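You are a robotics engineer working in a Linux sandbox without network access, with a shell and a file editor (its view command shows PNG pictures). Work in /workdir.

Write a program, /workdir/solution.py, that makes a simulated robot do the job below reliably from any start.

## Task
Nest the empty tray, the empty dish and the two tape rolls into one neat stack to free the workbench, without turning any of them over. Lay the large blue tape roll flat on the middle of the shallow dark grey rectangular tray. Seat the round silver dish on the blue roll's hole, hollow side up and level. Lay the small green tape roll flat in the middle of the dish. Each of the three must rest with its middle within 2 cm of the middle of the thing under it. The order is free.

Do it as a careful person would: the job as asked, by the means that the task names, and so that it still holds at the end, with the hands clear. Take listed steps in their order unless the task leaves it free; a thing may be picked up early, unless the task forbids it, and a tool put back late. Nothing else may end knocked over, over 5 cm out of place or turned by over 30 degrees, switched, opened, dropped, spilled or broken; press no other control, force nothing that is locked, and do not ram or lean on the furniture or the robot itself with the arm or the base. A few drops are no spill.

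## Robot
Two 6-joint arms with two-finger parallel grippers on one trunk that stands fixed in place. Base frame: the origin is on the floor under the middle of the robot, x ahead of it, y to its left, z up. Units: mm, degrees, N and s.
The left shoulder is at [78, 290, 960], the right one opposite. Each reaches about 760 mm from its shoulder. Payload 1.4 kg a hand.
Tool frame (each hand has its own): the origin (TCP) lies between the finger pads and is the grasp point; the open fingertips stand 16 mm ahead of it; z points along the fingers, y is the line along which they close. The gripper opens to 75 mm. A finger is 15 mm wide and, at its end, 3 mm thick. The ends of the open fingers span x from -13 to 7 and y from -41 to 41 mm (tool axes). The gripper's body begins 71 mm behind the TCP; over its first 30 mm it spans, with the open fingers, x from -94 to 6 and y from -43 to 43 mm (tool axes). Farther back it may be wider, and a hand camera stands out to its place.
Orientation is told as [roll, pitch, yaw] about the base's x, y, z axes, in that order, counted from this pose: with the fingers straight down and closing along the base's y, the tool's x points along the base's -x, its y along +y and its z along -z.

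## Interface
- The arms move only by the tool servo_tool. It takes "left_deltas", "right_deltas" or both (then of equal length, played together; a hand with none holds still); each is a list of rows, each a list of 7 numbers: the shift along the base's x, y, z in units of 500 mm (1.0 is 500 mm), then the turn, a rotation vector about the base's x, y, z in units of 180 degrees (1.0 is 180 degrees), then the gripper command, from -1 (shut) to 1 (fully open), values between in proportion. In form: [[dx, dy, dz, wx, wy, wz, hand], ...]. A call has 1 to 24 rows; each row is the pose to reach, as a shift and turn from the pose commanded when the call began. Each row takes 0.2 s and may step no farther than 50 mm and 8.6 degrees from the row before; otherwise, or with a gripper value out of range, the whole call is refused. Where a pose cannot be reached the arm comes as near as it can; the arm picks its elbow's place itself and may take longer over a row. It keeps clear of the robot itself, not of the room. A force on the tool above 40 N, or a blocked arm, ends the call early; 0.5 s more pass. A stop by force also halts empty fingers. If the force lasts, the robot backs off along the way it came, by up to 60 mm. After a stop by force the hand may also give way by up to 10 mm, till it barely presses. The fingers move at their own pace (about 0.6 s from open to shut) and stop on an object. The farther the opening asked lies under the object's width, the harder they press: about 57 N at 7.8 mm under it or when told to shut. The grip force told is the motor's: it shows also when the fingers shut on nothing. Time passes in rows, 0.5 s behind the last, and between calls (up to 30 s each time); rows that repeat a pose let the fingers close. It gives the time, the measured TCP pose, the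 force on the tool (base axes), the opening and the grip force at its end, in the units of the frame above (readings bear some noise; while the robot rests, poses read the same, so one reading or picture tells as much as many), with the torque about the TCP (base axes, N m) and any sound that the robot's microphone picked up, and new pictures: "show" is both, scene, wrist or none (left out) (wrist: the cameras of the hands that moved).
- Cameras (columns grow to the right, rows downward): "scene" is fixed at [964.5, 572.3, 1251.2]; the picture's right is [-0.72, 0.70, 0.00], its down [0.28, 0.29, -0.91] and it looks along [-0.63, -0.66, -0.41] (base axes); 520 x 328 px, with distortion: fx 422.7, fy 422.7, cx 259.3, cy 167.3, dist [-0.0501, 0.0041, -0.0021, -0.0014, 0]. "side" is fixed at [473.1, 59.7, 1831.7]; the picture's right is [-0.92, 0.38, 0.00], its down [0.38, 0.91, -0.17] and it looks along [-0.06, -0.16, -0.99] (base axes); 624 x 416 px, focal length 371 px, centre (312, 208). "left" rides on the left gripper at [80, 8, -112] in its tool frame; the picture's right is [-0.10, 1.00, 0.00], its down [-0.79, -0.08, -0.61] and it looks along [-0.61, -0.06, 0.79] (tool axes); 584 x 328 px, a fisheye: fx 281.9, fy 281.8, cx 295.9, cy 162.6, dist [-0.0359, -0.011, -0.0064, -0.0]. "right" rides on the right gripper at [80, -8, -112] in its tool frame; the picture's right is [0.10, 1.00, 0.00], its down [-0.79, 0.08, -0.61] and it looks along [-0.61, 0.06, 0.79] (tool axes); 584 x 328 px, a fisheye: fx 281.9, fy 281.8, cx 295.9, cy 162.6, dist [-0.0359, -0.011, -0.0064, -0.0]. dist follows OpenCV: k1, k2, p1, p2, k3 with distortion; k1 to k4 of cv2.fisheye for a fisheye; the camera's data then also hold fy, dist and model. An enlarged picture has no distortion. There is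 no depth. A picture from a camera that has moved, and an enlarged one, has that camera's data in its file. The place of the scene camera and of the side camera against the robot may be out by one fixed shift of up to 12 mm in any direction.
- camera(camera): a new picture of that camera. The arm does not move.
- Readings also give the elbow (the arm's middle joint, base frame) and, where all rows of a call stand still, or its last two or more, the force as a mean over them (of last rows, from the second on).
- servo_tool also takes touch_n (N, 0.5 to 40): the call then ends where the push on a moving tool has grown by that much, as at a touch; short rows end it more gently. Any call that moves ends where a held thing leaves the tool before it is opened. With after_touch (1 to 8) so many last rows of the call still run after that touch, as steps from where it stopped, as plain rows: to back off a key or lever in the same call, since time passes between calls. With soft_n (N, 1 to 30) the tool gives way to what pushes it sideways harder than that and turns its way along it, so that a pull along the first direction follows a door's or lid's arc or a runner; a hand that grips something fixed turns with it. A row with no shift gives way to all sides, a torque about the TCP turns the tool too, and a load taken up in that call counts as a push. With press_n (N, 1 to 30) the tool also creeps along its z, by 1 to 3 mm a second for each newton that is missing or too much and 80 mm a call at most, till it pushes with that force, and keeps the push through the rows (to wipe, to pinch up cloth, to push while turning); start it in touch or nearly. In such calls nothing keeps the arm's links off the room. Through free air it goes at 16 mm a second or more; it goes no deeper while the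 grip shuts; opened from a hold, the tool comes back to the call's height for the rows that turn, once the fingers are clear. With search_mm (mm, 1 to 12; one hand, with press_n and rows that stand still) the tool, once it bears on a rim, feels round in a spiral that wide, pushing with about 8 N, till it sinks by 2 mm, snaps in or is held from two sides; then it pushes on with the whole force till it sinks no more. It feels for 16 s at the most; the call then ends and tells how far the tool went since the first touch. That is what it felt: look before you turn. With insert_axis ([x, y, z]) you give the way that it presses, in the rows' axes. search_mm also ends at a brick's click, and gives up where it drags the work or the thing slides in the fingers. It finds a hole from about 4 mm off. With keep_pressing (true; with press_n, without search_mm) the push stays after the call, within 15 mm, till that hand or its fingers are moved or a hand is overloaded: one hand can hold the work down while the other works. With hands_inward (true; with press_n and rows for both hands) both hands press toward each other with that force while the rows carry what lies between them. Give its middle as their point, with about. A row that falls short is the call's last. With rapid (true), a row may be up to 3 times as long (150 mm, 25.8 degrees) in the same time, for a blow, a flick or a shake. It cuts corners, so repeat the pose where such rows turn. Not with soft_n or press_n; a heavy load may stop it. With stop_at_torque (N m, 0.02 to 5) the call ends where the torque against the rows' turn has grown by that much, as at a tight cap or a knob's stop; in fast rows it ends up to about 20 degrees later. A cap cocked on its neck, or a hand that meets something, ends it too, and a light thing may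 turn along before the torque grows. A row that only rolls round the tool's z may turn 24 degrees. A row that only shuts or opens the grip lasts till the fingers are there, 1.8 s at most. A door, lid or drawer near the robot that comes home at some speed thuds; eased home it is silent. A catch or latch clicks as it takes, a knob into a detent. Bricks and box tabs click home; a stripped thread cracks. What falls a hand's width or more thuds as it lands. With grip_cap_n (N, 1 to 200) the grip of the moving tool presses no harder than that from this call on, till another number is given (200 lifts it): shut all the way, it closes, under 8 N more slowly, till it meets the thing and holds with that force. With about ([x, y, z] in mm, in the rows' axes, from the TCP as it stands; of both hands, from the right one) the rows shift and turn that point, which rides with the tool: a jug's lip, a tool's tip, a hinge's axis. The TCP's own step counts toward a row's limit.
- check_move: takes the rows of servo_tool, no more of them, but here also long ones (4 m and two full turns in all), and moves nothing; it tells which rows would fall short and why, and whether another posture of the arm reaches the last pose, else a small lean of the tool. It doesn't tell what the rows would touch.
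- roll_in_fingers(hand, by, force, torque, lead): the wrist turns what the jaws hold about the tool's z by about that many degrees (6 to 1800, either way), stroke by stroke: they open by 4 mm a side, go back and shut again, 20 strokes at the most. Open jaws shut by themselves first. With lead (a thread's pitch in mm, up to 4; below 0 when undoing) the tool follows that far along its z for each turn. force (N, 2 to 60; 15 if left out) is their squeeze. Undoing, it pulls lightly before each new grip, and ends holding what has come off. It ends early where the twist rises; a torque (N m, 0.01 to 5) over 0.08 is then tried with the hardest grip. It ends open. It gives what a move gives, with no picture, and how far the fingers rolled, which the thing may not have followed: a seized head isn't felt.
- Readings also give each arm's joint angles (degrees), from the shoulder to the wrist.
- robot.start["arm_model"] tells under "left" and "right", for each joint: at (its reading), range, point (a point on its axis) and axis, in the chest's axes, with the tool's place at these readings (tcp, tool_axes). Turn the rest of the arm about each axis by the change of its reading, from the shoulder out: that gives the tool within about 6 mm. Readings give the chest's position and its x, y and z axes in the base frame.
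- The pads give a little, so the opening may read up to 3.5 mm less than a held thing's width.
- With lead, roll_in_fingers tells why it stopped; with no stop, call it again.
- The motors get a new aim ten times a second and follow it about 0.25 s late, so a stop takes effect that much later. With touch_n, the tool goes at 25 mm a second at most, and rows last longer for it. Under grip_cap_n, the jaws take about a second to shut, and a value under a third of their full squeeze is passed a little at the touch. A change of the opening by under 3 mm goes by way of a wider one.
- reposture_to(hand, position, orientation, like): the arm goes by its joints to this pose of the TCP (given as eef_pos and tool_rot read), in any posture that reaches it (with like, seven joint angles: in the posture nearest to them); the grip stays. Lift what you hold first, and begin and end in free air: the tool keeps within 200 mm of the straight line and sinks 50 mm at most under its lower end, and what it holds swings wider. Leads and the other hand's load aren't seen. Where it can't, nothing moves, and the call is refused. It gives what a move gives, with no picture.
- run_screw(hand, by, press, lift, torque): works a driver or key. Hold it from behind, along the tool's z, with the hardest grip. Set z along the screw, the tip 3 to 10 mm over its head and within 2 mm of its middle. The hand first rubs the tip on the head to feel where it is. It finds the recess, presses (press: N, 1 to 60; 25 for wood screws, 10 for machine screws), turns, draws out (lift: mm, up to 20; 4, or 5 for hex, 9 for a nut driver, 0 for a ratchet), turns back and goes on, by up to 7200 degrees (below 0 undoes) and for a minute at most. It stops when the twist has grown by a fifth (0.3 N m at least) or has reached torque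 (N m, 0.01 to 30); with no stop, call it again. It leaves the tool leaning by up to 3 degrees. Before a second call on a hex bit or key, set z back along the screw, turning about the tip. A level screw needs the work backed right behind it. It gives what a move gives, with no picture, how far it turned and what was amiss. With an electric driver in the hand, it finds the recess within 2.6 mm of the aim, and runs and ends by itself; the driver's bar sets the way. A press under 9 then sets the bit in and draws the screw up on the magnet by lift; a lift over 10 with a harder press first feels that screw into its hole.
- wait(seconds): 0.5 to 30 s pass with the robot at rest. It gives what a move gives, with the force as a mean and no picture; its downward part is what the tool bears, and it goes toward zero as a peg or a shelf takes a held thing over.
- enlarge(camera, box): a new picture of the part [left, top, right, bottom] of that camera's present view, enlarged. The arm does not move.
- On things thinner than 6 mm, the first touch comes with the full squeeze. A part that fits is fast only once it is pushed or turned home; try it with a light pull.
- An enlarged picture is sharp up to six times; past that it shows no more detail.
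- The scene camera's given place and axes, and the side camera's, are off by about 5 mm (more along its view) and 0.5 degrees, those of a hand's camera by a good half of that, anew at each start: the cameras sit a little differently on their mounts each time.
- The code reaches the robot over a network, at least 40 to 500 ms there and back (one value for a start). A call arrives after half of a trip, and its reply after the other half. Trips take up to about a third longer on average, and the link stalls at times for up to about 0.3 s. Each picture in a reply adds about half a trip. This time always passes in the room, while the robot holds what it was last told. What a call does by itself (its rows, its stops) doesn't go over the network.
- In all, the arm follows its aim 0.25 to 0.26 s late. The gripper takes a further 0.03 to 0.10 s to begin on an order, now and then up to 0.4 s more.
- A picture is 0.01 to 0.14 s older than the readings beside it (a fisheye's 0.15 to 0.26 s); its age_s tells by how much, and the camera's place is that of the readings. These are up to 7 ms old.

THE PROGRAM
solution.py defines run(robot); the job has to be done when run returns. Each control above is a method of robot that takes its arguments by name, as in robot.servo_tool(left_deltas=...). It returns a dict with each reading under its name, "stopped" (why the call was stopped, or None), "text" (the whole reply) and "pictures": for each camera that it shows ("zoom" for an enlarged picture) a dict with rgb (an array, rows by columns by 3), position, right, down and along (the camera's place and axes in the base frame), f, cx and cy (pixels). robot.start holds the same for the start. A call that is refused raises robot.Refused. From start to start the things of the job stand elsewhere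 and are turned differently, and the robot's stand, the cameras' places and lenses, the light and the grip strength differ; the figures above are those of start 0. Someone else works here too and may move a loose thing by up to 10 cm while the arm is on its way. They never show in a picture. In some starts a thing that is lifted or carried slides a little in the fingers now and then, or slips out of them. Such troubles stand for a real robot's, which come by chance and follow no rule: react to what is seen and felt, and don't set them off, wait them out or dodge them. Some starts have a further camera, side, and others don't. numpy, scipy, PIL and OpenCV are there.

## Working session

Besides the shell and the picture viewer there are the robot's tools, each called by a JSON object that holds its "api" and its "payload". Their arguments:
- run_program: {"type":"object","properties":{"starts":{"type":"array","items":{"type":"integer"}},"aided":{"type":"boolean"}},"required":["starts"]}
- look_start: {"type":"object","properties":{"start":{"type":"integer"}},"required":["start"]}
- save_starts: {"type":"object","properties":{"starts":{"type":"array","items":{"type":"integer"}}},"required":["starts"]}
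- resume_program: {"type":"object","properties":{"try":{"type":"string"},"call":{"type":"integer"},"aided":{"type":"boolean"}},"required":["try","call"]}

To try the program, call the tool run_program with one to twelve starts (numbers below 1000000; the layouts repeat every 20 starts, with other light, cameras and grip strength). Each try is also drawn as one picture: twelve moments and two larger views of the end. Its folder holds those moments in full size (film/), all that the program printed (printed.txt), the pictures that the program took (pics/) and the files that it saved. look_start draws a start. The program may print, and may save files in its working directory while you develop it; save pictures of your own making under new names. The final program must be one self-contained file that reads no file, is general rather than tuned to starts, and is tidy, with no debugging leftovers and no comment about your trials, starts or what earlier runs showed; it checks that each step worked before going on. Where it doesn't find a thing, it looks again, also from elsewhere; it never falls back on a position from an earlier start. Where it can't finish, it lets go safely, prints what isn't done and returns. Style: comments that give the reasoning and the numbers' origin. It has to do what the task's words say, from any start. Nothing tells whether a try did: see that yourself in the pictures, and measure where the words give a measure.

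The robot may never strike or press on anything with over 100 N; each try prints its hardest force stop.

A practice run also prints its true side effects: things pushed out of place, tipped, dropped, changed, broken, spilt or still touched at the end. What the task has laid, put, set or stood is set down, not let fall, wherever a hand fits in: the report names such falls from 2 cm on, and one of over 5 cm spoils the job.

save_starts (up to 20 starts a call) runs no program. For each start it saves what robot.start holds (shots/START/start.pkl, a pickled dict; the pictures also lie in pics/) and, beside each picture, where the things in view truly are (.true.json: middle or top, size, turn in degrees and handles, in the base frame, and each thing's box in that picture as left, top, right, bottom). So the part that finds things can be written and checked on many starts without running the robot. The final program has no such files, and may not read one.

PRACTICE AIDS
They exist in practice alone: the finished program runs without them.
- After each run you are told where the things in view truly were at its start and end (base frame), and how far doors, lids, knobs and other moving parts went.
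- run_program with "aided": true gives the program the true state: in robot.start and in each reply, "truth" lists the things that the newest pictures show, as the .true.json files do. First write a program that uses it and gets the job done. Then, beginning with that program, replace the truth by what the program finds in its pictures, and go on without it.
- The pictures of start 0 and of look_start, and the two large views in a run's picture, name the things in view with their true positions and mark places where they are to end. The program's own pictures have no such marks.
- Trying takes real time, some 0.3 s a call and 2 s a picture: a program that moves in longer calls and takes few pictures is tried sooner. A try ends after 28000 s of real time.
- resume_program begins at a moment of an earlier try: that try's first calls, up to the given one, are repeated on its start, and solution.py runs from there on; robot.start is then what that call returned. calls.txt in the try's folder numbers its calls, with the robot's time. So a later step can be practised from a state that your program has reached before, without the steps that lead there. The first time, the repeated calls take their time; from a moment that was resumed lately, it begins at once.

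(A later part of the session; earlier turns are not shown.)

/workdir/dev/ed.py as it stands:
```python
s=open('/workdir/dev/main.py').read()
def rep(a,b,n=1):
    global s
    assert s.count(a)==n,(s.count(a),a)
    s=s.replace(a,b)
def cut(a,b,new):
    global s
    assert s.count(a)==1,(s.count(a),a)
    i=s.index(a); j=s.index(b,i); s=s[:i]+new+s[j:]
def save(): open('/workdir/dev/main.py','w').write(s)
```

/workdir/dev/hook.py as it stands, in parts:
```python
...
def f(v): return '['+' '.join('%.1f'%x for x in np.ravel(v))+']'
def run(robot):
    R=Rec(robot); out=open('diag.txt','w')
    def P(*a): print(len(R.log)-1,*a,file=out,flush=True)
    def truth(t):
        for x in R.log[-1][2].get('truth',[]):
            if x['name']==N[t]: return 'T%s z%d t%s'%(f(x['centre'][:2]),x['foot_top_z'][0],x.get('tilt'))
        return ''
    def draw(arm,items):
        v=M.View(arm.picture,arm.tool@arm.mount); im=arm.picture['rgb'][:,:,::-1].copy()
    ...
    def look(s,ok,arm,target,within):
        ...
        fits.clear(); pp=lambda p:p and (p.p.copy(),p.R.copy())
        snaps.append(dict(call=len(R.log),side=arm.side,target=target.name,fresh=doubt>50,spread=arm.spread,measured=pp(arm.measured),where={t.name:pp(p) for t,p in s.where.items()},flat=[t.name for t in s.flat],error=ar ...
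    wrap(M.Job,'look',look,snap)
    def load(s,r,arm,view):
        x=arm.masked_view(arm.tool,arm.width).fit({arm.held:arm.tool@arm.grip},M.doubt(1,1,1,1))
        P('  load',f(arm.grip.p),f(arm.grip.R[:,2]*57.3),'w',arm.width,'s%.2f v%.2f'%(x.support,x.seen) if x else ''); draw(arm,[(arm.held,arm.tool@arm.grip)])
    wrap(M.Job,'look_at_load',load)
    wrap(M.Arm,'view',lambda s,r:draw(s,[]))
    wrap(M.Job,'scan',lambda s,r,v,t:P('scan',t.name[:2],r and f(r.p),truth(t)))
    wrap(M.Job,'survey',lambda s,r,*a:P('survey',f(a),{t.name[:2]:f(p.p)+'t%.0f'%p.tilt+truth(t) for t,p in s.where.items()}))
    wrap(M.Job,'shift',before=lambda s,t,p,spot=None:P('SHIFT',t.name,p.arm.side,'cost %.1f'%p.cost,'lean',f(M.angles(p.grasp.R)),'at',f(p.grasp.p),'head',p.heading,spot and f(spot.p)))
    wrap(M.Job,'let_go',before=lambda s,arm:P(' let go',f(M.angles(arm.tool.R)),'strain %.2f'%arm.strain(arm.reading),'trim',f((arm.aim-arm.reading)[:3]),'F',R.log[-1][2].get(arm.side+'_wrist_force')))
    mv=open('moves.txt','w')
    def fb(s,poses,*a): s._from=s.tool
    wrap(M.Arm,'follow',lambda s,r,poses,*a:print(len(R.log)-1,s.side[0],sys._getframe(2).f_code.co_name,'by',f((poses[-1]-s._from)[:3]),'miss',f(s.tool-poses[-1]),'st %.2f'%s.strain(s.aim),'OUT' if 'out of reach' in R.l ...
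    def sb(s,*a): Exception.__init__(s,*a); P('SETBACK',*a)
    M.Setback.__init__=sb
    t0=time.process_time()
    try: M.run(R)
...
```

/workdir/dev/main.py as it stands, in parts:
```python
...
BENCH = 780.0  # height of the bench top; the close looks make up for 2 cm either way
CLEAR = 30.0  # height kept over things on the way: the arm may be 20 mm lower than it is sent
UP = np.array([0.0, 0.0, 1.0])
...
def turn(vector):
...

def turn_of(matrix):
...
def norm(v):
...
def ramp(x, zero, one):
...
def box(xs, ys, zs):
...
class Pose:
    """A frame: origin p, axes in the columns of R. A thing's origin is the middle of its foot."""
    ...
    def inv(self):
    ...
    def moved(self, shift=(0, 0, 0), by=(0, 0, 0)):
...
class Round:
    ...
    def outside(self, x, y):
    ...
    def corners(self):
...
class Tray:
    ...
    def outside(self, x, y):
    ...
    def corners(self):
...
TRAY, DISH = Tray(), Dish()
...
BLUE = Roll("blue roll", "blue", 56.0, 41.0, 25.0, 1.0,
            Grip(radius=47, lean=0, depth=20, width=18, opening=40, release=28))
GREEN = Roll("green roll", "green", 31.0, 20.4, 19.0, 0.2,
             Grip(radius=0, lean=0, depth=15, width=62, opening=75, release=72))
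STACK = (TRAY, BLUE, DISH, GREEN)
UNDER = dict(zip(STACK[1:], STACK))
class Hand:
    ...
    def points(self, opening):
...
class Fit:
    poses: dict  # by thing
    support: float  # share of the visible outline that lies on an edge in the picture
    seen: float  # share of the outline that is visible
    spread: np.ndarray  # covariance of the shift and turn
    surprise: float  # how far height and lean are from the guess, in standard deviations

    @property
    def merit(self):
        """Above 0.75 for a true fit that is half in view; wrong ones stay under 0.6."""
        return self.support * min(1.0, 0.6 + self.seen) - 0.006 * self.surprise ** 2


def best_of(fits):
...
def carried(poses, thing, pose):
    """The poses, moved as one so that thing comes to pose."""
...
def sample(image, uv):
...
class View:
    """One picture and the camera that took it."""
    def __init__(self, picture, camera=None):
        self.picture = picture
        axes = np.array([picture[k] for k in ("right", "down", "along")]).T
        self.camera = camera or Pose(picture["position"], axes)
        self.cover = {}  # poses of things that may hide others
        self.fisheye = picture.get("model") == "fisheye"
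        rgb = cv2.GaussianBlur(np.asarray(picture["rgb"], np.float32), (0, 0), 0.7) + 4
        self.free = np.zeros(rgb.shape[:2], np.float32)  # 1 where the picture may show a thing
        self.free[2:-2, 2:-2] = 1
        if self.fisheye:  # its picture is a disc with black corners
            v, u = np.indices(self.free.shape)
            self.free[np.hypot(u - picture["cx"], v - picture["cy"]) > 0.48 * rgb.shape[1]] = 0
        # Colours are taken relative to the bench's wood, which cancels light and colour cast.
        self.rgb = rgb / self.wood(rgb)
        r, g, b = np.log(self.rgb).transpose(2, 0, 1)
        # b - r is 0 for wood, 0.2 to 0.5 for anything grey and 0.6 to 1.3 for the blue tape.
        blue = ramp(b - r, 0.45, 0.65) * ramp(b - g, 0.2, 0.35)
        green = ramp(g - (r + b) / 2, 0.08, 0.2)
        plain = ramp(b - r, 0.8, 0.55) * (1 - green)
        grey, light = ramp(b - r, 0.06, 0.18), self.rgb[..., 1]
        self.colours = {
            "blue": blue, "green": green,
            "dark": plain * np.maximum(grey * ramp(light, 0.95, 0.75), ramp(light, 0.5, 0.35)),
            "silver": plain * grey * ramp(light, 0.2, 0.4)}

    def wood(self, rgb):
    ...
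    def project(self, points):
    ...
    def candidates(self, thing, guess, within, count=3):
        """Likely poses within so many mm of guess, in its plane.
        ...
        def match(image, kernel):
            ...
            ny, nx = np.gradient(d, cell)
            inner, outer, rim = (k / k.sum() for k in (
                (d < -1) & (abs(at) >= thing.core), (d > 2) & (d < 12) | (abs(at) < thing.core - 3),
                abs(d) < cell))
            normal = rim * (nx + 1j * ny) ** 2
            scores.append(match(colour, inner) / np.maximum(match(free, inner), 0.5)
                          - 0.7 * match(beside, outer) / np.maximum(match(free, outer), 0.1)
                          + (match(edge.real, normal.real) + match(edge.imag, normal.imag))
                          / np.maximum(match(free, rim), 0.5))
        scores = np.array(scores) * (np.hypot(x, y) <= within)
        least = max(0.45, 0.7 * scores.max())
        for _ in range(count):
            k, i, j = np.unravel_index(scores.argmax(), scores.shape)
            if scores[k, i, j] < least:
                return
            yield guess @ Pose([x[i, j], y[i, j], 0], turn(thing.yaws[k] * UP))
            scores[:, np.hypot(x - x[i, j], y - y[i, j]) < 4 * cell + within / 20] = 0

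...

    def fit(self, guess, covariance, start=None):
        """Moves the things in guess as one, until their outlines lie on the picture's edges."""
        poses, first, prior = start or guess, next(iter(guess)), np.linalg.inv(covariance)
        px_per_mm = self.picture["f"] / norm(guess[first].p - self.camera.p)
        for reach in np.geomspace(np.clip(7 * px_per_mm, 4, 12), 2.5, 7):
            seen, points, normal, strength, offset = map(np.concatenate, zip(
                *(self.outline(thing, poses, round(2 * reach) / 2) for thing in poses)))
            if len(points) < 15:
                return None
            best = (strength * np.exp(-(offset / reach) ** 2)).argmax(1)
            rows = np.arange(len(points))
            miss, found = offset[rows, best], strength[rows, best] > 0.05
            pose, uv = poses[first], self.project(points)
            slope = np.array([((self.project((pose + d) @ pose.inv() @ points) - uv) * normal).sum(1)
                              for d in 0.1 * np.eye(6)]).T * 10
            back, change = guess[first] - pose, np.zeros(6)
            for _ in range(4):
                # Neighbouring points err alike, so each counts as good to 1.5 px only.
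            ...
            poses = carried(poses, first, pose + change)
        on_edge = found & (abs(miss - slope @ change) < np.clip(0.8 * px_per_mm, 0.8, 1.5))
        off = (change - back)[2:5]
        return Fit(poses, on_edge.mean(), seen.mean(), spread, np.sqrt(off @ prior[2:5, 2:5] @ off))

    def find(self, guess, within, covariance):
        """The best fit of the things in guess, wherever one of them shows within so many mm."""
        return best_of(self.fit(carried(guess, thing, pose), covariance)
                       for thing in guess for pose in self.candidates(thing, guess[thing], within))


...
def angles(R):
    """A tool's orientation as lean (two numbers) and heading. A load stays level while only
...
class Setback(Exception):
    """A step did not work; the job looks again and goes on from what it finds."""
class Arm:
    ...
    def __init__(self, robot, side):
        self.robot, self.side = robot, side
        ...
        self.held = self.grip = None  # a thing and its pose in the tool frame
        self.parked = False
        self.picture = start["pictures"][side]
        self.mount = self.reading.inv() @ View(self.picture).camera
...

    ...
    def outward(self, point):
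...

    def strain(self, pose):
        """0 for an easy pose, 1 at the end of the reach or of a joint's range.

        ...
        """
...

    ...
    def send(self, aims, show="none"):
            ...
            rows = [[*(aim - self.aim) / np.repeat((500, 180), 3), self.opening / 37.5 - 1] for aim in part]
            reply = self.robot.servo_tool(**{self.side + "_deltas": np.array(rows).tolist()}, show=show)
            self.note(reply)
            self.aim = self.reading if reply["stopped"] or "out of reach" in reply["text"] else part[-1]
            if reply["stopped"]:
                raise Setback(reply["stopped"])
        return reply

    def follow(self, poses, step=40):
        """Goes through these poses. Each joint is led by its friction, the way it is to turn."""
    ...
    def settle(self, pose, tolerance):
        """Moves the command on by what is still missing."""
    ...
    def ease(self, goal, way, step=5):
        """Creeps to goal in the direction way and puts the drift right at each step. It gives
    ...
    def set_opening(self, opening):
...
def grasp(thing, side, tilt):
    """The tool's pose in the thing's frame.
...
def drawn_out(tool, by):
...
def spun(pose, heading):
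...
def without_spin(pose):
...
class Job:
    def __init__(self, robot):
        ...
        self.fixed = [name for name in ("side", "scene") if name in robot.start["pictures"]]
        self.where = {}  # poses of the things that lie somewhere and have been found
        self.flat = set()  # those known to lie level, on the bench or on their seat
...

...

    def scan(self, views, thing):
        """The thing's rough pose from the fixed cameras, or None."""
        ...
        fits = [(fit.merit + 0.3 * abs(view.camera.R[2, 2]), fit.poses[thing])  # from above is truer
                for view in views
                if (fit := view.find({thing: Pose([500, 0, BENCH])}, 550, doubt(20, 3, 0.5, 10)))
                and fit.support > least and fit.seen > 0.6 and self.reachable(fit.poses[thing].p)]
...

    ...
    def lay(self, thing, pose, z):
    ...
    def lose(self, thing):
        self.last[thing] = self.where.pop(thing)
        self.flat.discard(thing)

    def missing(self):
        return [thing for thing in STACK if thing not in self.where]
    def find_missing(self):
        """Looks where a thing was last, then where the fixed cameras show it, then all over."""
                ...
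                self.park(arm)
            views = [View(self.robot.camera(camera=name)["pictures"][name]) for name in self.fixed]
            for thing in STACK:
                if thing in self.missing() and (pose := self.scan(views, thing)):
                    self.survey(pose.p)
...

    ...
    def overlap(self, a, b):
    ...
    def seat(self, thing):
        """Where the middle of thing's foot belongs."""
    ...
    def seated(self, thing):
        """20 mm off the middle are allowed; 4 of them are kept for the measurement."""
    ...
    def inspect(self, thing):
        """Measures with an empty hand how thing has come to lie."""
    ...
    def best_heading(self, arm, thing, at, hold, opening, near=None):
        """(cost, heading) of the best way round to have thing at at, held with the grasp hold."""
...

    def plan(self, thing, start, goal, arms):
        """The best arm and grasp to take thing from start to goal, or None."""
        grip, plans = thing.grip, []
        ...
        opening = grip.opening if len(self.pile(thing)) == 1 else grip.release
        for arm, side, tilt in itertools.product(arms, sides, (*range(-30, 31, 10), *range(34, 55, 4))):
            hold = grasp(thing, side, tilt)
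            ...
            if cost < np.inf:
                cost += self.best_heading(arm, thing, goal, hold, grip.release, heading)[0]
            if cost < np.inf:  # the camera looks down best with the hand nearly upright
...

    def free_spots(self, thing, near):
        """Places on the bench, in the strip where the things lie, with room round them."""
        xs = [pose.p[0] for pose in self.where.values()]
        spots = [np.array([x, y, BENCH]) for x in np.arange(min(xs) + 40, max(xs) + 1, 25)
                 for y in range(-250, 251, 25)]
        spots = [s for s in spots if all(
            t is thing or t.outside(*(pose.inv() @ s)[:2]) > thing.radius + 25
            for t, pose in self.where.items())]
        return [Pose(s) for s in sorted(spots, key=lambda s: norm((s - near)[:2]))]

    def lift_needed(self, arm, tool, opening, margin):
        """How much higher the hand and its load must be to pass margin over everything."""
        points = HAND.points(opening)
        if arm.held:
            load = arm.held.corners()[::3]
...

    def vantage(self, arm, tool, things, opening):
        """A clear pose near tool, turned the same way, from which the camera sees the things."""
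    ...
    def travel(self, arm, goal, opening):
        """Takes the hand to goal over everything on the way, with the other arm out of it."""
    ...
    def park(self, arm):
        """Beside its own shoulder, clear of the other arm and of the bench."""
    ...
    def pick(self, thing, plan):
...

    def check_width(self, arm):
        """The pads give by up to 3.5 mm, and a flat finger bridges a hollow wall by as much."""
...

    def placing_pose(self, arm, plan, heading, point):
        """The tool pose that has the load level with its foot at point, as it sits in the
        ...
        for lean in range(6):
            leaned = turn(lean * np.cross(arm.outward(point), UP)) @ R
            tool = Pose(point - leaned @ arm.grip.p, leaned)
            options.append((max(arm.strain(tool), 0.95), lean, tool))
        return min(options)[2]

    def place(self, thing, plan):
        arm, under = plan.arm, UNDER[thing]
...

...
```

View /workdir/dev/a.png

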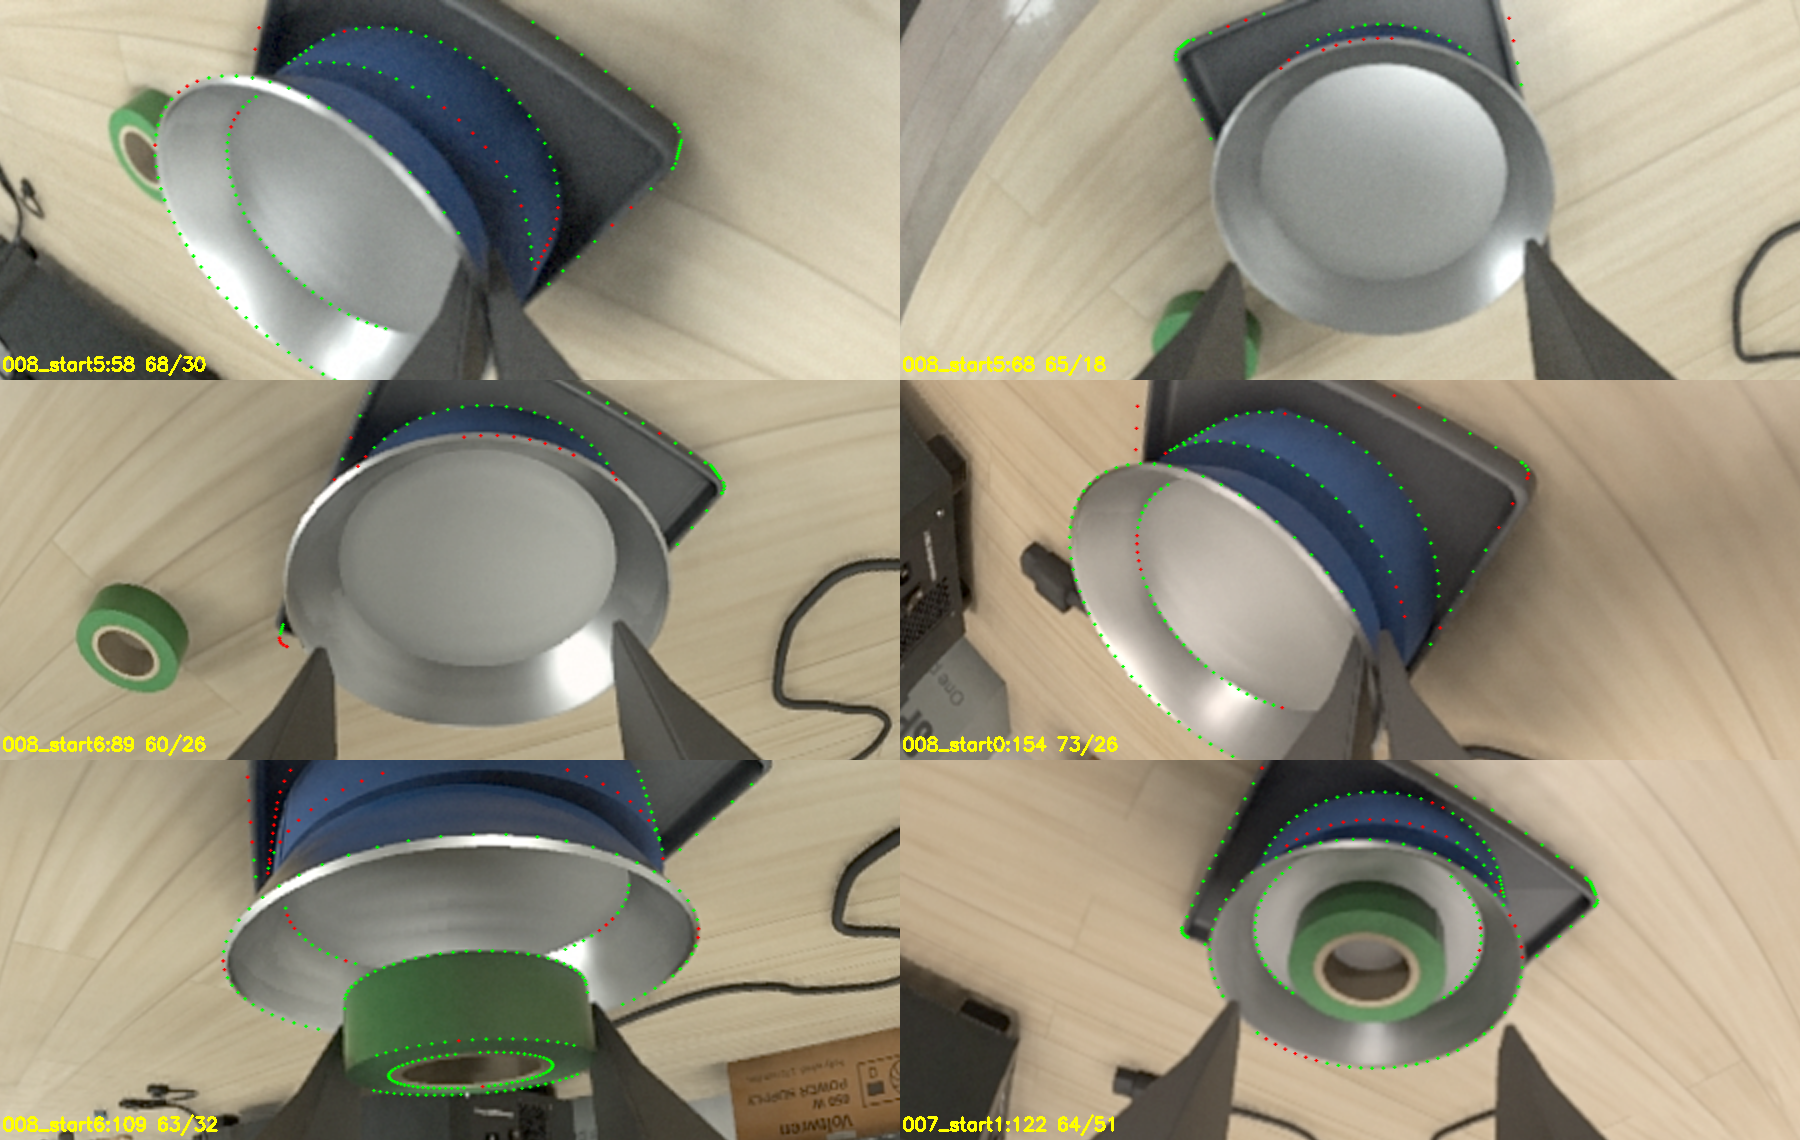

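```bash
cd /workdir/dev; cat > e1.py <<'EOF'
from ed import *
rep('''    def fit(self, guess, covariance, start=None):''','''    def fit(self, guess, covariance):''')
rep('''poses, first, prior = start or guess, next''','''poses, first, prior = guess, next''')
rep('''        on_edge = found & (abs(miss - slope @ change) < np.clip(0.8 * px_per_mm, 0.8, 1.5))
        off = (change - back)[2:5]
        return Fit(poses, on_edge.mean(), seen.mean(), spread, np.sqrt(off @ prior[2:5, 2:5] @ off))
''','''        # Several things fit less closely, since their places on one another were measured too.
        on_edge = found & (abs(miss - slope @ change) < np.clip(0.8 * px_per_mm, 0.8, 1.5) * len(poses) ** 0.5)
        off = (change - back)[2:5]
        return Fit(poses, on_edge.mean(), seen.mean() * len(poses), spread, np.sqrt(off @ prior[2:5, 2:5] @ off))
''')
rep('''    seen: float  # share of the outline that is visible
''','''    seen: float  # share of the outline that is visible, summed over the things
''')
rep('''        return best_of(self.fit(carried(guess, thing, pose), covariance)
                       for thing in guess for pose in self.candidates(thing, guess[thing], within))
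''','''        fits = []
        for thing in guess:
            for pose in self.candidates(thing, guess[thing], within):
                if fit := self.fit(carried(guess, thing, pose), covariance):
                    # One corner of the tray fits just as well with the tray turned by a right angle.
                    fit.surprise = np.hypot(fit.surprise, 4 * pose.R[:, 0] @ guess[thing].R[:, 1])
                    fits.append(fit)
        return best_of(fits)
''')
rep('''                          / np.maximum(match(free, rim), 0.5))
''','''                          / np.maximum(match(free, rim), 0.5) - 0.1 * np.sin(np.radians(yaw)) ** 2)
''')
save()
EOF
python3 e1.py; cat t6.py; cat t1.py; ls ../shots/0 ../shots/0/pics
```

```text
import pickle,time,sys
from main import *
from hook import f
class Rb: pass
for i in map(int,sys.argv[1:]):
    r=Rb(); r.start=pickle.load(open(f'../shots/{i}/start.pkl','rb')); j=Job(r); j.scan([r.start['pictures'][n] for n in j.fixed]); t0=time.time(); line=''
    for th in UNDER:
        p=j.plan(th,j.where[th],Pose(j.seat(th)),j.arms)
        line+=' | %s %s'%(th.name[:2],p and '%s c%.1f %s h%d>%d'%(p.arm.side[0],p.cost,angles(p.grasp.R)[:2].round(),p.heading,j.best_heading(p.arm,th,Pose(j.seat(th)),p.grasp,th.grip.release,p.heading)[1]))
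        j.lay(th,Pose(j.seat(th)),j.seat(th)[2])
    print(i,line,round(time.time()-t0))
import pickle,json,sys,time,glob
from p1 import *
np.set_printoptions(precision=1,suppress=True,linewidth=170)
N={TRAY:'antistatic tray',BLUE:'masking tape',DISH:'screw dish',GREEN:'insulating tape'}
def truth(i):
    T={}
    for f in glob.glob(f'../shots/{i}/pics/*.true.json'):
        T.update({t['name']:t for t in json.load(open(f))['things']})
    return {k:Pose(T[n]['centre'][:2]+[780],turn(T[n]['yaw']*UP)) for k,n in N.items()}
if __name__=='__main__':
  res={}
  t0=time.time()
  for i in range(40):
    s=pickle.load(open(f'../shots/{i}/start.pkl','rb')); T=truth(i)
    for c in ('scene','side'):
        v=View(s['pictures'][c])
        for th in STACK:
            f=v.find(th,Pose([500,0,780]),550,[20,20,3,0.5,0.5,10])
            if f is None: print(i,c,th.name,'none'); continue
            e=f.pose.p-T[th].p; yw=(turn_of(f.pose.R@T[th].R.T)[2]+90)%180-90 if th is TRAY else 0
            if norm(e)>55 or f.support<0.4 or abs(yw)>5: print(i,c,th.name,e,round(yw),round(f.support,2),round(f.seen,2))
            else: res.setdefault((c,th.name),[]).append([norm(e[:2]),e[2],f.support*100])
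  for k,v in res.items(): print(k,len(v),*np.percentile(v,[0,50,100],axis=0).T)
  print(time.time()-t0)
../shots/0:
pics
start.pkl

../shots/0/pics:
000_left.json
000_left.png
000_left.true.json
000_right.json
000_right.png
000_right.true.json
000_scene.json
000_scene.png
000_scene.true.json
000_side.json
000_side.png
000_side.true.json
```

```bash
cd /workdir/dev; grep -n "right angle" main.py; cat > t1.py <<'EOF'
import pickle,json,sys,time,glob
from main import *
np.set_printoptions(precision=1,suppress=True,linewidth=170)
N={TRAY:'antistatic tray',BLUE:'masking tape',DISH:'screw dish',GREEN:'insulating tape'}
class Rb: pass
def truth(i):
    T={}
    for f in glob.glob(f'../shots/{i}/pics/*.true.json'):
        T.update({t['name']:t for t in json.load(open(f))['things']})
    return {k:Pose(T[n]['centre'][:2]+[780],turn(T[n]['yaw']*UP)) for k,n in N.items()}
def job(i):
    r=Rb(); r.start=pickle.load(open(f'../shots/{i}/start.pkl','rb')); return Job(r)
if __name__=='__main__':
  res={}
  t0=time.time()
  for i in range(int(sys.argv[1]),int(sys.argv[2])):
    j=job(i); T=truth(i)
    for c in ('scene','side'):
        if c not in j.robot.start['pictures']: print(i,'no',c); continue
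        v=View(j.robot.start['pictures'][c])
        for th in STACK:
            p=j.scan([v],th)
            if p is None: print(i,c,th.name,'none',end='; '); continue
            e=p.p-T[th].p; yw=(turn_of(p.R@T[th].R.T)[2]+90)%180-90 if th is TRAY else 0
            if norm(e)>55 or abs(yw)>5: print('\nBAD',i,c,th.name,e,round(yw))
            else: res.setdefault((c,th.name),[]).append([norm(e[:2]),e[2]])
  print()
  for k,v in res.items(): print(k,len(v),*np.percentile(v,[0,50,100],axis=0).T)
  print(time.time()-t0)
EOF
export OMP_NUM_THREADS=1; python3 t1.py 0 20 > x1.txt & python3 t1.py 20 40 > x2.txt; wait; cat x1.txt x2.txt
```

```text
451:                    # One corner of the tray fits just as well with the tray turned by a right angle.
7 scene tray none; 
('scene', 'tray') 19 [ 3.6  7.2 29.3] [-6.7 -3.2  0.8]
('scene', 'blue roll') 20 [ 0.8  9.7 41.8] [-3.3 -1.3  1.9]
('scene', 'dish') 20 [ 2.2  8.8 30.8] [-4.2 -0.8  1.3]
('scene', 'green roll') 20 [ 0.7 10.7 49.7] [-2.1 -1.   0.5]
('side', 'tray') 20 [ 5.3 10.4 18.8] [-4.  -2.7 -1.1]
('side', 'blue roll') 20 [ 3.6 10.4 18.5] [-1.2 -0.1  1.3]
('side', 'dish') 20 [ 4.3 10.8 20.2] [-0.8  0.1  1.6]
('side', 'green roll') 20 [ 3.5 10.2 19.3] [-0.2  0.2  0.7]
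106.5362229347229
35 side tray none; 
('scene', 'tray') 20 [ 4.7 13.8 24.9] [-6.8 -2.6  4.8]
('scene', 'blue roll') 20 [ 2.4 14.  38.9] [-3.1 -0.7  3.2]
('scene', 'dish') 20 [ 3.6 12.  44.8] [-4.5 -0.5  2.3]
('scene', 'green roll') 20 [ 3.5 13.6 36.1] [-2.3 -0.7  0.4]
('side', 'tray') 19 [ 0.8  9.4 16.7] [-3.9 -2.4 -0.9]
('side', 'blue roll') 20 [ 1.6  9.8 17.9] [-0.9  0.7  2.9]
('side', 'dish') 20 [ 1.5 10.  16.8] [-1.   0.3  1.4]
('side', 'green roll') 20 [ 2.3 10.1 16.9] [-0.3  0.4  1. ]
106.50097727775574
```

```bash
cd /workdir/dev; cat > t6.py <<'EOF'
from t1 import *
for i in map(int,sys.argv[1:]):
    j=job(i); t0=time.time(); line=''
    for t,p in truth(i).items(): j.lay(t,p,BENCH)
    for th in UNDER:
        p=j.plan(th,j.where[th],Pose(j.seat(th)),j.arms)
        if p:
            h=j.best_heading(p.arm,th,Pose(j.seat(th)),p.grasp,th.grip.release,p.heading)[1]
            st=[p.arm.strain(spun(a,b)@p.grasp) for a,b in((j.where[th],p.heading),(Pose(j.seat(th)),h))]
        line+=' | %s %s'%(th.name[:2],p and '%s c%.1f %s h%d>%d st%.2f>%.2f'%(p.arm.side[0],p.cost,angles(p.grasp.R)[:2].round().astype(int),p.heading,h,*st))
        j.lay(th,Pose(j.seat(th)),j.seat(th)[2])
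    print(i,j.where[TRAY].p[:2].astype(int),line,round(time.time()-t0))
EOF
export OMP_NUM_THREADS=1; python3 t6.py $(seq 0 9) > x1.txt & python3 t6.py $(seq 10 19) > x2.txt; wait; cat x1.txt x2.txt
```

```text
0 [615  18]  | bl r c2.0 [  0 -46] h0>64 st0.00>0.32 | di l c0.7 [-31  -9] h16>40 st0.00>0.00 | gr l c1.8 [  0 -46] h0>-24 st0.00>0.16 1
1 [530  -2]  | bl r c0.5 [  0 -30] h0>40 st0.00>0.03 | di l c0.7 [-31  -9] h16>24 st0.00>0.00 | gr r c0.8 [  0 -34] h0>24 st0.00>0.00 1
2 [490 120]  | bl r c1.3 [  0 -42] h0>40 st0.00>0.11 | di l c0.7 [-31  -9] h24>24 st0.00>0.00 | gr l c0.9 [  0 -34] h-24>-24 st0.12>0.00 1
3 [607 -49]  | bl r c1.1 [  0 -38] h0>64 st0.00>0.20 | di r c0.7 [31 -9] h-16>-32 st0.00>0.00 | gr r c1.4 [  0 -42] h-8>24 st0.00>0.08 1
4 [647 -66]  | bl r c1.6 [  0 -42] h0>40 st0.00>0.35 | di l c1.5 [-32 -27] h8>32 st0.00>0.42 | gr r c1.9 [  0 -46] h0>24 st0.00>0.31 1
5 [386 100]  | bl r c0.5 [  0 -30] h40>32 st0.07>0.00 | di l c0.7 [-31  -9] h16>16 st0.00>0.00 | gr l c0.3 [  0 -20] h0>0 st0.06>0.00 1
6 [566 106]  | bl r c1.9 [  0 -50] h0>8 st0.00>0.21 | di l c0.7 [-31  -9] h16>24 st0.00>0.00 | gr l c1.2 [  0 -38] h-40>-40 st0.22>0.00 1
7 [578  13]  | bl r c1.1 [  0 -38] h0>64 st0.00>0.19 | di l c0.7 [-31  -9] h16>24 st0.00>0.00 | gr l c1.2 [  0 -38] h0>-24 st0.00>0.20 1
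8 [394  67]  | bl r c0.5 [  0 -20] h-24>-40 st0.27>0.17 | di l c0.7 [-31  -9] h16>24 st0.00>0.00 | gr r c0.5 [  0 -20] h0>8 st0.00>0.12 1
9 [575 -55]  | bl r c0.9 [  0 -34] h24>72 st0.24>0.00 | di l c0.7 [-31  -9] h16>32 st0.00>0.00 | gr r c1.0 [  0 -34] h-32>24 st0.00>0.13 1
10 [640  43]  | bl r c2.9 [  0 -50] h32>48 st0.18>0.56 | di l c0.7 [-31  -9] h24>48 st0.00>0.00 | gr l c2.0 [  0 -46] h0>-24 st0.00>0.34 1
11 [565 -12]  | bl r c0.7 [  0 -34] h8>0 st0.01>0.04 | di l c0.7 [-31  -9] h16>24 st0.00>0.00 | gr r c1.1 [  0 -38] h0>24 st0.00>0.03 1
12 [694  34]  | bl None | di l c1.4 [-32 -27] h0>40 st0.00>0.36 | gr None 1
13 [601  53]  | bl r c1.8 [  0 -46] h0>56 st0.00>0.34 | di l c0.7 [-31  -9] h16>32 st0.00>0.00 | gr l c1.3 [  0 -38] h0>-24 st0.00>0.23 1
14 [588  12]  | bl r c1.4 [  0 -42] h0>72 st0.00>0.20 | di l c0.7 [-31  -9] h24>32 st0.00>0.00 | gr l c1.4 [  0 -42] h0>-24 st0.00>0.07 1
15 [366  54]  | bl r c0.1 [  0 -10] h48>112 st0.00>0.00 | di r c0.7 [31 -9] h-16>-24 st0.00>0.00 | gr r c0.3 [  0 -20] h0>0 st0.00>0.00 2
16 [499  83]  | bl r c1.0 [  0 -38] h40>56 st0.17>0.00 | di l c0.7 [-31  -9] h32>32 st0.00>0.00 | gr l c0.6 [  0 -30] h-8>-8 st0.00>0.00 1
17 [646  25]  | bl r c2.9 [  0 -50] h0>24 st0.00>0.59 | di l c0.7 [-31  -9] h16>56 st0.00>0.03 | gr l c2.5 [  0 -46] h0>-24 st0.00>0.55 1
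18 [560  27]  | bl r c0.9 [  0 -38] h0>8 st0.00>0.04 | di l c0.7 [-31  -9] h16>24 st0.00>0.00 | gr l c0.9 [  0 -34] h0>-24 st0.00>0.12 1
19 [629  65]  | bl l c2.0 [  0 -50] h-24>24 st0.26>0.00 | di l c0.7 [-31  -9] h16>40 st0.00>0.00 | gr l c1.6 [  0 -42] h0>-24 st0.00>0.29 1
```

```bash
cd /workdir/dev; cat > t7.py <<'EOF'
from t1 import *
j=job(12)
for t,p in truth(12).items(): j.lay(t,p,BENCH); print(t.name,p.p,turn_of(p.R))
print([a.base for a in j.arms])
for th in UNDER:
  at=Pose(j.seat(th))
  for a in j.arms:
    for side in ((-1,1) if th.grip.radius else (1,)):
      o=''
      for tilt in (38,42,46,50,54,58,62):
        hold=grasp(th,side,tilt); best=[]
        for h in range(-176,180,4):
            tool=spun(at,h)@hold; pts=tool@HAND.points(th.grip.release)
            best.append((round(max(a.strain(tool),a.strain(drawn_out(tool,28))),2),h,round(j.gap(pts,th)),round(pts[:,2].min()-BENCH)))
        o+=' %d:%s'%(tilt,tuple(map(float,min(best))))
      if th is not DISH: print(th.name[:2],a.side[0],side,o)
  j.lay(th,at,at.p[2])
EOF
python3 t7.py
```

```text
tray [694.  34. 780.] [ -0.  -0. -96.]
blue roll [ 654. -200.  780.] [ 0.  0. 77.]
dish [555. 204. 780.] [  0.   0. -19.]
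green roll [439.  44. 780.] [  0.   0. 105.]
[array([ 60.1, 300.2, 960. ]), array([  60.1, -299.8,  960. ])]
bl l -1  38:(1.52, -48.0, 6.0, 11.0) 42:(1.28, -48.0, 7.0, 11.0) 46:(1.05, -44.0, 4.0, 11.0) 50:(0.82, -44.0, 4.0, 11.0) 54:(0.6, -44.0, 3.0, 3.0) 58:(0.41, -40.0, 2.0, -7.0) 62:(0.23, -44.0, 3.0, -17.0)
bl l 1  38:(1.52, 0.0, -1.0, 11.0) 42:(1.28, -4.0, -1.0, 11.0) 46:(1.05, -4.0, -1.0, 11.0) 50:(0.82, -4.0, -1.0, 11.0) 54:(0.6, -4.0, -1.0, 3.0) 58:(0.41, -4.0, -1.0, -7.0) 62:(0.23, -8.0, -1.0, -17.0)
bl r -1  38:(1.98, 0.0, -1.0, 11.0) 42:(1.73, 4.0, -1.0, 11.0) 46:(1.5, 8.0, -2.0, 11.0) 50:(1.27, 8.0, -1.0, 11.0) 54:(1.06, 8.0, -1.0, 3.0) 58:(0.87, 8.0, -2.0, -7.0) 62:(0.69, 8.0, -2.0, -17.0)
bl r 1  38:(1.98, 48.0, 12.0, 11.0) 42:(1.73, 48.0, 11.0, 11.0) 46:(1.5, 48.0, 10.0, 11.0) 50:(1.27, 48.0, 8.0, 11.0) 54:(1.06, 44.0, 11.0, 3.0) 58:(0.87, 44.0, 10.0, -7.0) 62:(0.68, 44.0, 8.0, -17.0)
gr l 1  38:(1.77, -28.0, 9.0, 41.0) 42:(1.5, -24.0, 9.0, 41.0) 46:(1.25, -24.0, 9.0, 41.0) 50:(1.0, -24.0, 7.0, 41.0) 54:(0.76, -24.0, 5.0, 33.0) 58:(0.56, -24.0, 4.0, 23.0) 62:(0.36, -24.0, 3.0, 13.0)
gr r 1  38:(2.21, 28.0, 9.0, 41.0) 42:(1.95, 24.0, 9.0, 41.0) 46:(1.7, 28.0, 9.0, 41.0) 50:(1.45, 28.0, 7.0, 41.0) 54:(1.22, 24.0, 5.0, 33.0) 58:(1.02, 24.0, 4.0, 23.0) 62:(0.81, 28.0, 3.0, 13.0)
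```

{"api": "look_start", "payload": {"start": 12}}

```text
t: 0.0
left_eef_pos: [301.0, 141.8, 1007.2]
left_tool_rot: [-0.5, -0.1, -0.2]
left_wrist_force: [0.2, -0.1, 1.2]
left_ft_torque: [-0.04, -0.05, 0.0]
left_width: 75.0
left_grip_force: 0.0
left_joint angles: [28.8, 11.8, 0.0, 85.3, 82.6, 89.6, 28.6]
left_elbow: [125.1, 264.0, 1218.0]
right_eef_pos: [269.6, -458.0, 1006.1]
right_tool_rot: [-0.8, 0.0, -0.1]
right_wrist_force: [-0.7, 0.0, -0.6]
right_ft_torque: [-0.02, 0.03, 0.03]
right_width: 75.0
right_grip_force: 0.1
right_joint angles: [-31.5, 5.7, 0.0, 92.6, 81.3, 90.7, -31.5]
right_elbow: [99.0, -324.0, 1222.9]
chest position: [0.1, 0.2, 960.0]
chest axes: [[1.0, -0.0002, 0.0], [0.0002, 1.0, 0.0], [0.0, 0.0, 1.0]]
pictures: runs/009_start12/pics/000_scene.png, runs/009_start12/pics/000_right.png, runs/009_start12/pics/000_left.png, runs/009_start12/pics/000_side.png
```

View /workdir/runs/009_start12/pics/000_side.png

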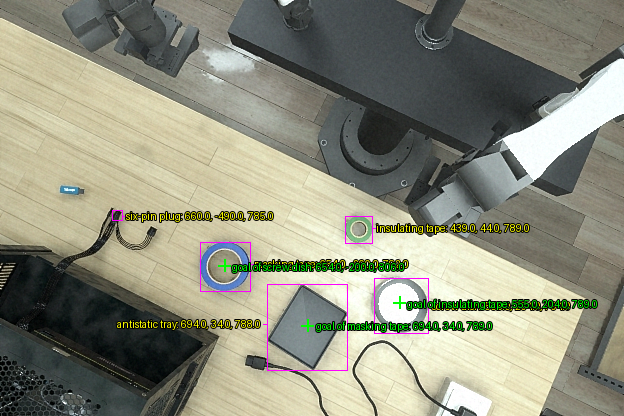

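```bash
cd /workdir/dev; cat > e2.py <<'EOF'
from ed import *
rep('''            "silver": plain * grey * ramp(light, 0.2, 0.4)}
''','''            "silver": plain * grey * ramp(light, 0.2, 0.4),
            "wood": (1 - green) * ramp(abs(b - r), 0.2, 0.12) * ramp(light, 0.45, 0.6)}
''')
rep('''            reply = self.robot.servo_tool(**{self.side + "_deltas": np.array(rows).tolist()}, show=show)
''','''            try:
                reply = self.robot.servo_tool(**{self.side + "_deltas": np.array(rows).tolist()}, show=show)
            except self.robot.Refused as refusal:
                raise Setback(f"a move was refused: {refusal}") from refusal
''')
rep('''        self.where = {}  # poses''','''        self.views = [View(robot.start["pictures"][name]) for name in self.fixed]
        self.where = {}  # poses''')
rep('''    def scan(self, views, thing):''','''    def scan(self, thing):''')
rep('''                for view in views
''','''                for view in self.views
''')
rep('''            views = [View(self.robot.camera''','''            self.views = [View(self.robot.camera''')
rep('''(pose := self.scan(views, thing)):''','''(pose := self.scan(thing)):''')
rep('''    def plan(self, thing, start, goal, arms):
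        """The best arm and grasp to take thing from start to goal, or None."""''','''    def best_landing(self, arm, thing, point, hold, near):
        """The same for setting it down at point. A lean of 4 degrees adds 15 mm to the reach."""
        for lean in (0, 4):
            at = Pose(point + lean * UP, arm.leaned(point, lean))
            cost, heading = self.best_heading(arm, thing, at, hold, thing.grip.release, near)
            if cost < np.inf:
                break
        return cost + 1.5 * lean, heading

    def plan(self, thing, start, goal):
        """The best arm and grasp to take thing from the pose start to the point goal, or None."""''')
rep('''itertools.product(arms, sides,''','''itertools.product(self.arms, sides,''')
rep('''cost += self.best_heading(arm, thing, goal, hold, grip.release, heading)[0]''','''cost += self.best_landing(arm, thing, goal, hold, heading)[0]''')
rep('''    def strain(self, pose):''','''    def leaned(self, point, angle):
        """The turn that lays a hand at point flatter by angle."""
        return turn(angle * np.cross(self.outward(point), UP))

    def strain(self, pose):''')
rep('''            leaned = turn(lean * np.cross(arm.outward(point), UP)) @ R
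''','''            leaned = arm.leaned(point, lean) @ R
''')
rep('''max(arm.strain(tool), 0.95), lean''','''max(arm.strain(tool), 0.88), lean''')
cut('''    def free_spots(self''','''    def lift_needed''','''    def free_spots(self, thing, near):
        """Points on the bench with room for thing, the best first: bare wood, and near."""
        spots = box(range(340, 641, 20), range(-300, 301, 20), (BENCH,))
        disc = np.concatenate([r * thing.radius * Round.out[::3] for r in (0.3, 0.7, 1, 1.3)])
        bare = np.max([sample(view.colours["wood"], view.project(spots[:, None] + disc))
                       for view in self.views], axis=0).mean(1)
        spots = spots[np.argsort(norm((spots - near)[:, :2]) + 3000 * (1 - bare))]
        return [spot for spot in spots if self.has_room(thing, spot, 30)]

    def has_room(self, thing, point, margin):
        return all(t is thing or t.outside(*(pose.inv() @ point)[:2]) > thing.radius + margin
                   for t, pose in self.where.items())

''')
cut('''    def place(self''','''def run(robot)''','''    def approach(self, arm, tool, under):
        """Carries the load towards tool until the camera shows the thing it is to lie on. If
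        that has been moved out of sight, it looks from farther back and from either side."""
        pose = self.vantage(arm, tool, [under], arm.width)
        out = arm.outward(pose.p)
        for back, aside in ((0, 0), (60, 0), (40, 70), (40, -70)):
            self.travel(arm, pose.moved(back * (0.5 * UP - out) + aside * np.cross(UP, out)), arm.width)
            if self.look(arm, under, 130):
                return
        self.unchecked.append(under)
        raise Setback(f"the {under.name} is not seen where it was")

    def place(self, thing, plan):
        arm, under = plan.arm, UNDER[thing]
        hover = under.height - under.seat + 8

        def target(height):
            return self.placing_pose(arm, plan, heading, self.seat(thing) + height * UP)

        def miss():
            return arm.tool @ arm.grip.p - self.seat(thing)

        for _ in range(4):
            before = self.seat(thing)
            cost, heading = self.best_landing(arm, thing, before, plan.grasp, plan.heading)
            if cost == np.inf:
                raise Setback(f"this grip does not reach the {under.name}")
            self.approach(arm, target(0), under)
            if norm(self.seat(thing) - before) > 25:
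                continue
            arm.follow([target(hover + 12)], 15)
            arm.ease(target(hover), -UP, 6)
            for _ in range(4):
                seen = self.look(arm, under, 30)
                if not (seen and 2.5 < norm(miss()[:2]) < 15):
                    break
                arm.settle(target(hover), 1.8)
            if not seen or norm(miss()[:2]) > 8:
                continue
            arm.ease(target(-0.5), -UP, 4)
            lowest = (arm.tool @ arm.grip @ thing.corners())[:, 2].min()
            if lowest - self.seat(thing)[2] < 4:  # on a rim it would be 10 mm too high
                self.let_go(arm)
                return
            arm.follow([arm.tool.moved(hover * UP)], 10)
        raise Setback(f"the {thing.name} would not go down on the {under.name}")

    def let_go(self, arm):
        thing = arm.held
        self.where[thing] = without_spin(arm.tool @ arm.grip)
        self.unchecked.append(thing)
        arm.held = None
        arm.set_opening(thing.grip.release)
        arm.follow([drawn_out(arm.tool, thing.grip.depth + 16)], 8)

    def set_down(self, plan, spots):
        """Puts the load on the bench, at the first of these spots that the grip reaches."""
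        arm = plan.arm
        for spot in spots:
            cost, heading = self.best_landing(arm, arm.held, spot, plan.grasp, plan.heading)
            if cost < np.inf:
                self.travel(arm, self.placing_pose(arm, plan, heading, spot + CLEAR * UP), arm.width)
                break
        # The bench is not measured here, so the hand sinks until its reading stops following.
        arm.ease(arm.tool.moved(-100 * UP), -UP)
        arm.follow([arm.tool.moved(UP)])
        self.let_go(arm)

    def shift(self, thing, plan, spot=None):
        """Takes thing to its seat, or to spot on the bench. The hand ends empty in any case."""
        origin = np.array([*self.where[thing].p[:2], BENCH])
        try:
            self.pick(thing, plan)
            if spot is None:
                self.place(thing, plan)
            else:
                self.set_down(plan, [spot])
        except Setback:
            self.recover(thing, plan, origin)
            raise

    def recover(self, thing, plan, origin):
        """Sets down what the hand still holds, or notes where it was lost, and rises."""
        arm = plan.arm
        for _ in range(3):
            if arm.held and not arm.slipped and arm.width > thing.grip.width - 6:
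                try:
                    self.set_down(plan, [origin] * self.has_room(thing, origin, 5) + self.free_spots(thing, origin))
                    return
                except Setback as setback:
                    print(f"While setting the {thing.name} down: {setback}")
        if arm.held:
            self.last[thing], arm.held = arm.tool @ arm.grip, None
            arm.set_opening(thing.grip.release)
        arm.follow([drawn_out(arm.tool, 30)], 10)

    def step(self, thing):
        """Brings thing nearer to being seated."""
        goal = self.seat(thing)
        later = STACK[STACK.index(thing) + 1:]
        cover = [t for t in later if self.overlap(t, UNDER[thing]) or self.overlap(t, thing)
                 and self.where[t].p[2] > self.where[thing].p[2]]
        if cover:
            thing = max(cover, key=lambda t: self.where[t].p[2])
        elif plan := self.plan(thing, self.where[thing], goal):
            self.shift(thing, plan)
            return
        # It is in the way, or no one grip reaches both ends: it goes where both arms reach.
        options = []
        for spot in self.free_spots(thing, np.array([500, 0, BENCH]))[:40:4]:
            first = self.plan(thing, self.where[thing], spot)
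            second = first if cover or not first else self.plan(thing, Pose(spot), goal)
            if second:
                options.append((first.cost + second.cost, first, spot))
            if len(options) == 3:
                break
        if not options:
            self.unchecked += [thing, TRAY]  # a closer look may show more room
            raise Setback(f"no grip takes the {thing.name} where it has to go")
        self.shift(thing, *min(options, key=lambda o: o[0])[1:])

    def undone(self):
        return [thing for thing in UNDER if not self.seated(thing)]

    def run(self):
        for thing in STACK:
            if pose := self.scan(thing):
                self.lay(thing, pose, BENCH)
        for _ in range(12):
            try:
                while self.unchecked:
                    if (thing := self.unchecked.pop()) in self.where:
                        self.inspect(thing)
                self.find_missing()
                if not self.undone():
                    break
                self.step(self.undone()[0])
            except Setback as setback:
                print(f"Looking again: {setback}")
        for arm in self.arms:
            try:
                self.park(arm)
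            except Setback as setback:
                print(f"The {arm.side} arm is not parked: {setback}")
        for thing in self.undone():
            print(f"Not done: the {thing.name} is not seated on the {UNDER[thing].name}.")
        if not self.undone():
            print("The stack is complete.")


''')
rep('''            if reply["stopped"]:
                raise Setback(reply["stopped"])''','''            if reply["stopped"]:
                self.slipped = not any(word in reply["stopped"] for word in ("force", "block"))
                raise Setback(reply["stopped"])''')
rep('''        self.parked = False
        self.picture''','''        self.slipped = False  # whether a move ended because the load left the fingers
        self.parked = False
        self.picture''')
rep('''        self.flat.discard(thing)
        self.check_width(arm)
''','''        arm.slipped = False
        self.flat.discard(thing)
        # The pads give by up to 3.5 mm, and a flat finger bridges a hollow wall by as much.
        if not -6 < arm.width - grip.width < 9:
            raise Setback(f"the fingers do not hold the {thing.name}")
''')
cut('''    def check_width(self''','''    def placing_pose''','')
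save()
EOF
python3 e2.py; sed -i "s/wrap(M.Job,'scan',lambda s,r,v,t:/wrap(M.Job,'scan',lambda s,r,t:/; s/spot and f(spot.p)))/spot))/" hook.py
sed -i 's/j.plan(th,j.where\[th\],Pose(j.seat(th)),j.arms)/j.plan(th,j.where[th],j.seat(th))/' t6.py; sed -i 's/p=j.scan(\[v\],th)/j.views=[v]; p=j.scan(th)/' t1.py; cat rec.py; python3 t6.py 12; python3 - <<'EOF'
from t1 import *
for i in (12,32,0):
  for k in (slice(None),slice(1,2)):
    j=job(i); j.views=j.views[k]
    for t,p in truth(i).items(): j.lay(t,p,BENCH)
    print(np.array(j.free_spots(BLUE,np.array([500,0,780.]))[:40:4])[:,:2].ravel())
EOF
```

```text
# development only: records every reply
import pickle, time
class Rec:
    def __init__(s, robot):
        s._r=robot; s.start=robot.start; s.Refused=robot.Refused; s.log=[('start',{},robot.start)]
    def __getattr__(s,n):
        f=getattr(s._r,n)
        def g(**k):
            r=f(**k); s.log.append((n,k,r)); return r
        return g
    def save(s): pickle.dump(s.log,open('log.pkl','wb'))
12 [694  34]  | bl None | di l c1.4 [-32 -27] h0>40 st0.00>0.36 | gr l c9.4 [  0 -50] h0>-176 st0.00>5.89 1
[ 500.  -60.  460.  -80.  520. -100.  500. -120.  540. -120.  520. -140.  540. -140.  420. -140.  440. -160.  480. -180.]
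[ 420.  280.  400.  280.  380.  300.  380.  240.  400.  180.  380.  200.  620. -120.  480. -280.  520. -260.  600. -140.]
[ 500.  -60.  460.  -80.  520. -100.  500. -120.  540. -120.  560. -120.  400. -100.  440. -140.  520. -160.  400. -140.]
[ 520. -100.  520. -120.  400.  -80.  560. -120.  520. -140.  460. -140.  420. -140.  400. -120.  540. -160.  520. -180.]
[ 420.   60.  440.  120.  400.  120.  480. -180.  480. -200.  440. -200.  460. -220.  380. -200.  380.  120.  420. -240.]
[ 420.   60.  440.  120.  380.   80.  380.  120.  480. -300.  480. -280.  480. -240.  480. -180.  460. -220.  500. -200.]
```

```bash
cd /workdir/dev; python3 - <<'EOF'
from ed import *
rep('''ramp(abs(b - r), 0.2, 0.12) * ramp(light, 0.45, 0.6)}''','''ramp(abs(b - r), 0.35, 0.25) * ramp(light, 0.5, 0.65)}''')
save()
from t1 import *
for i in (12,):
  for k in (slice(None),slice(1,2)):
    j=job(i); j.views=j.views[k]
    for t,p in truth(i).items(): j.lay(t,p,BENCH)
    print(np.array(j.free_spots(BLUE,np.array([500,0,780.]))[:40:4])[:,:2].ravel())
    v=j.views[-1]; cv2.imwrite('a.png',np.vstack([v.picture['rgb'][:,:,::-1],np.dstack([v.colours['wood']*255]*3).astype(np.uint8)]))
EOF
```

```text
[ 500.  -60.  460.  -80.  480. -100.  500. -120.  540. -120.  520. -140.  540. -140.  420. -140.  440. -160.  520. -180.]
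[ 500.  -60.  520.  -60.  460. -100.  480. -120.  440. -120.  420. -120.  500. -160.  460. -160.  500. -180.  440. -180.]
```

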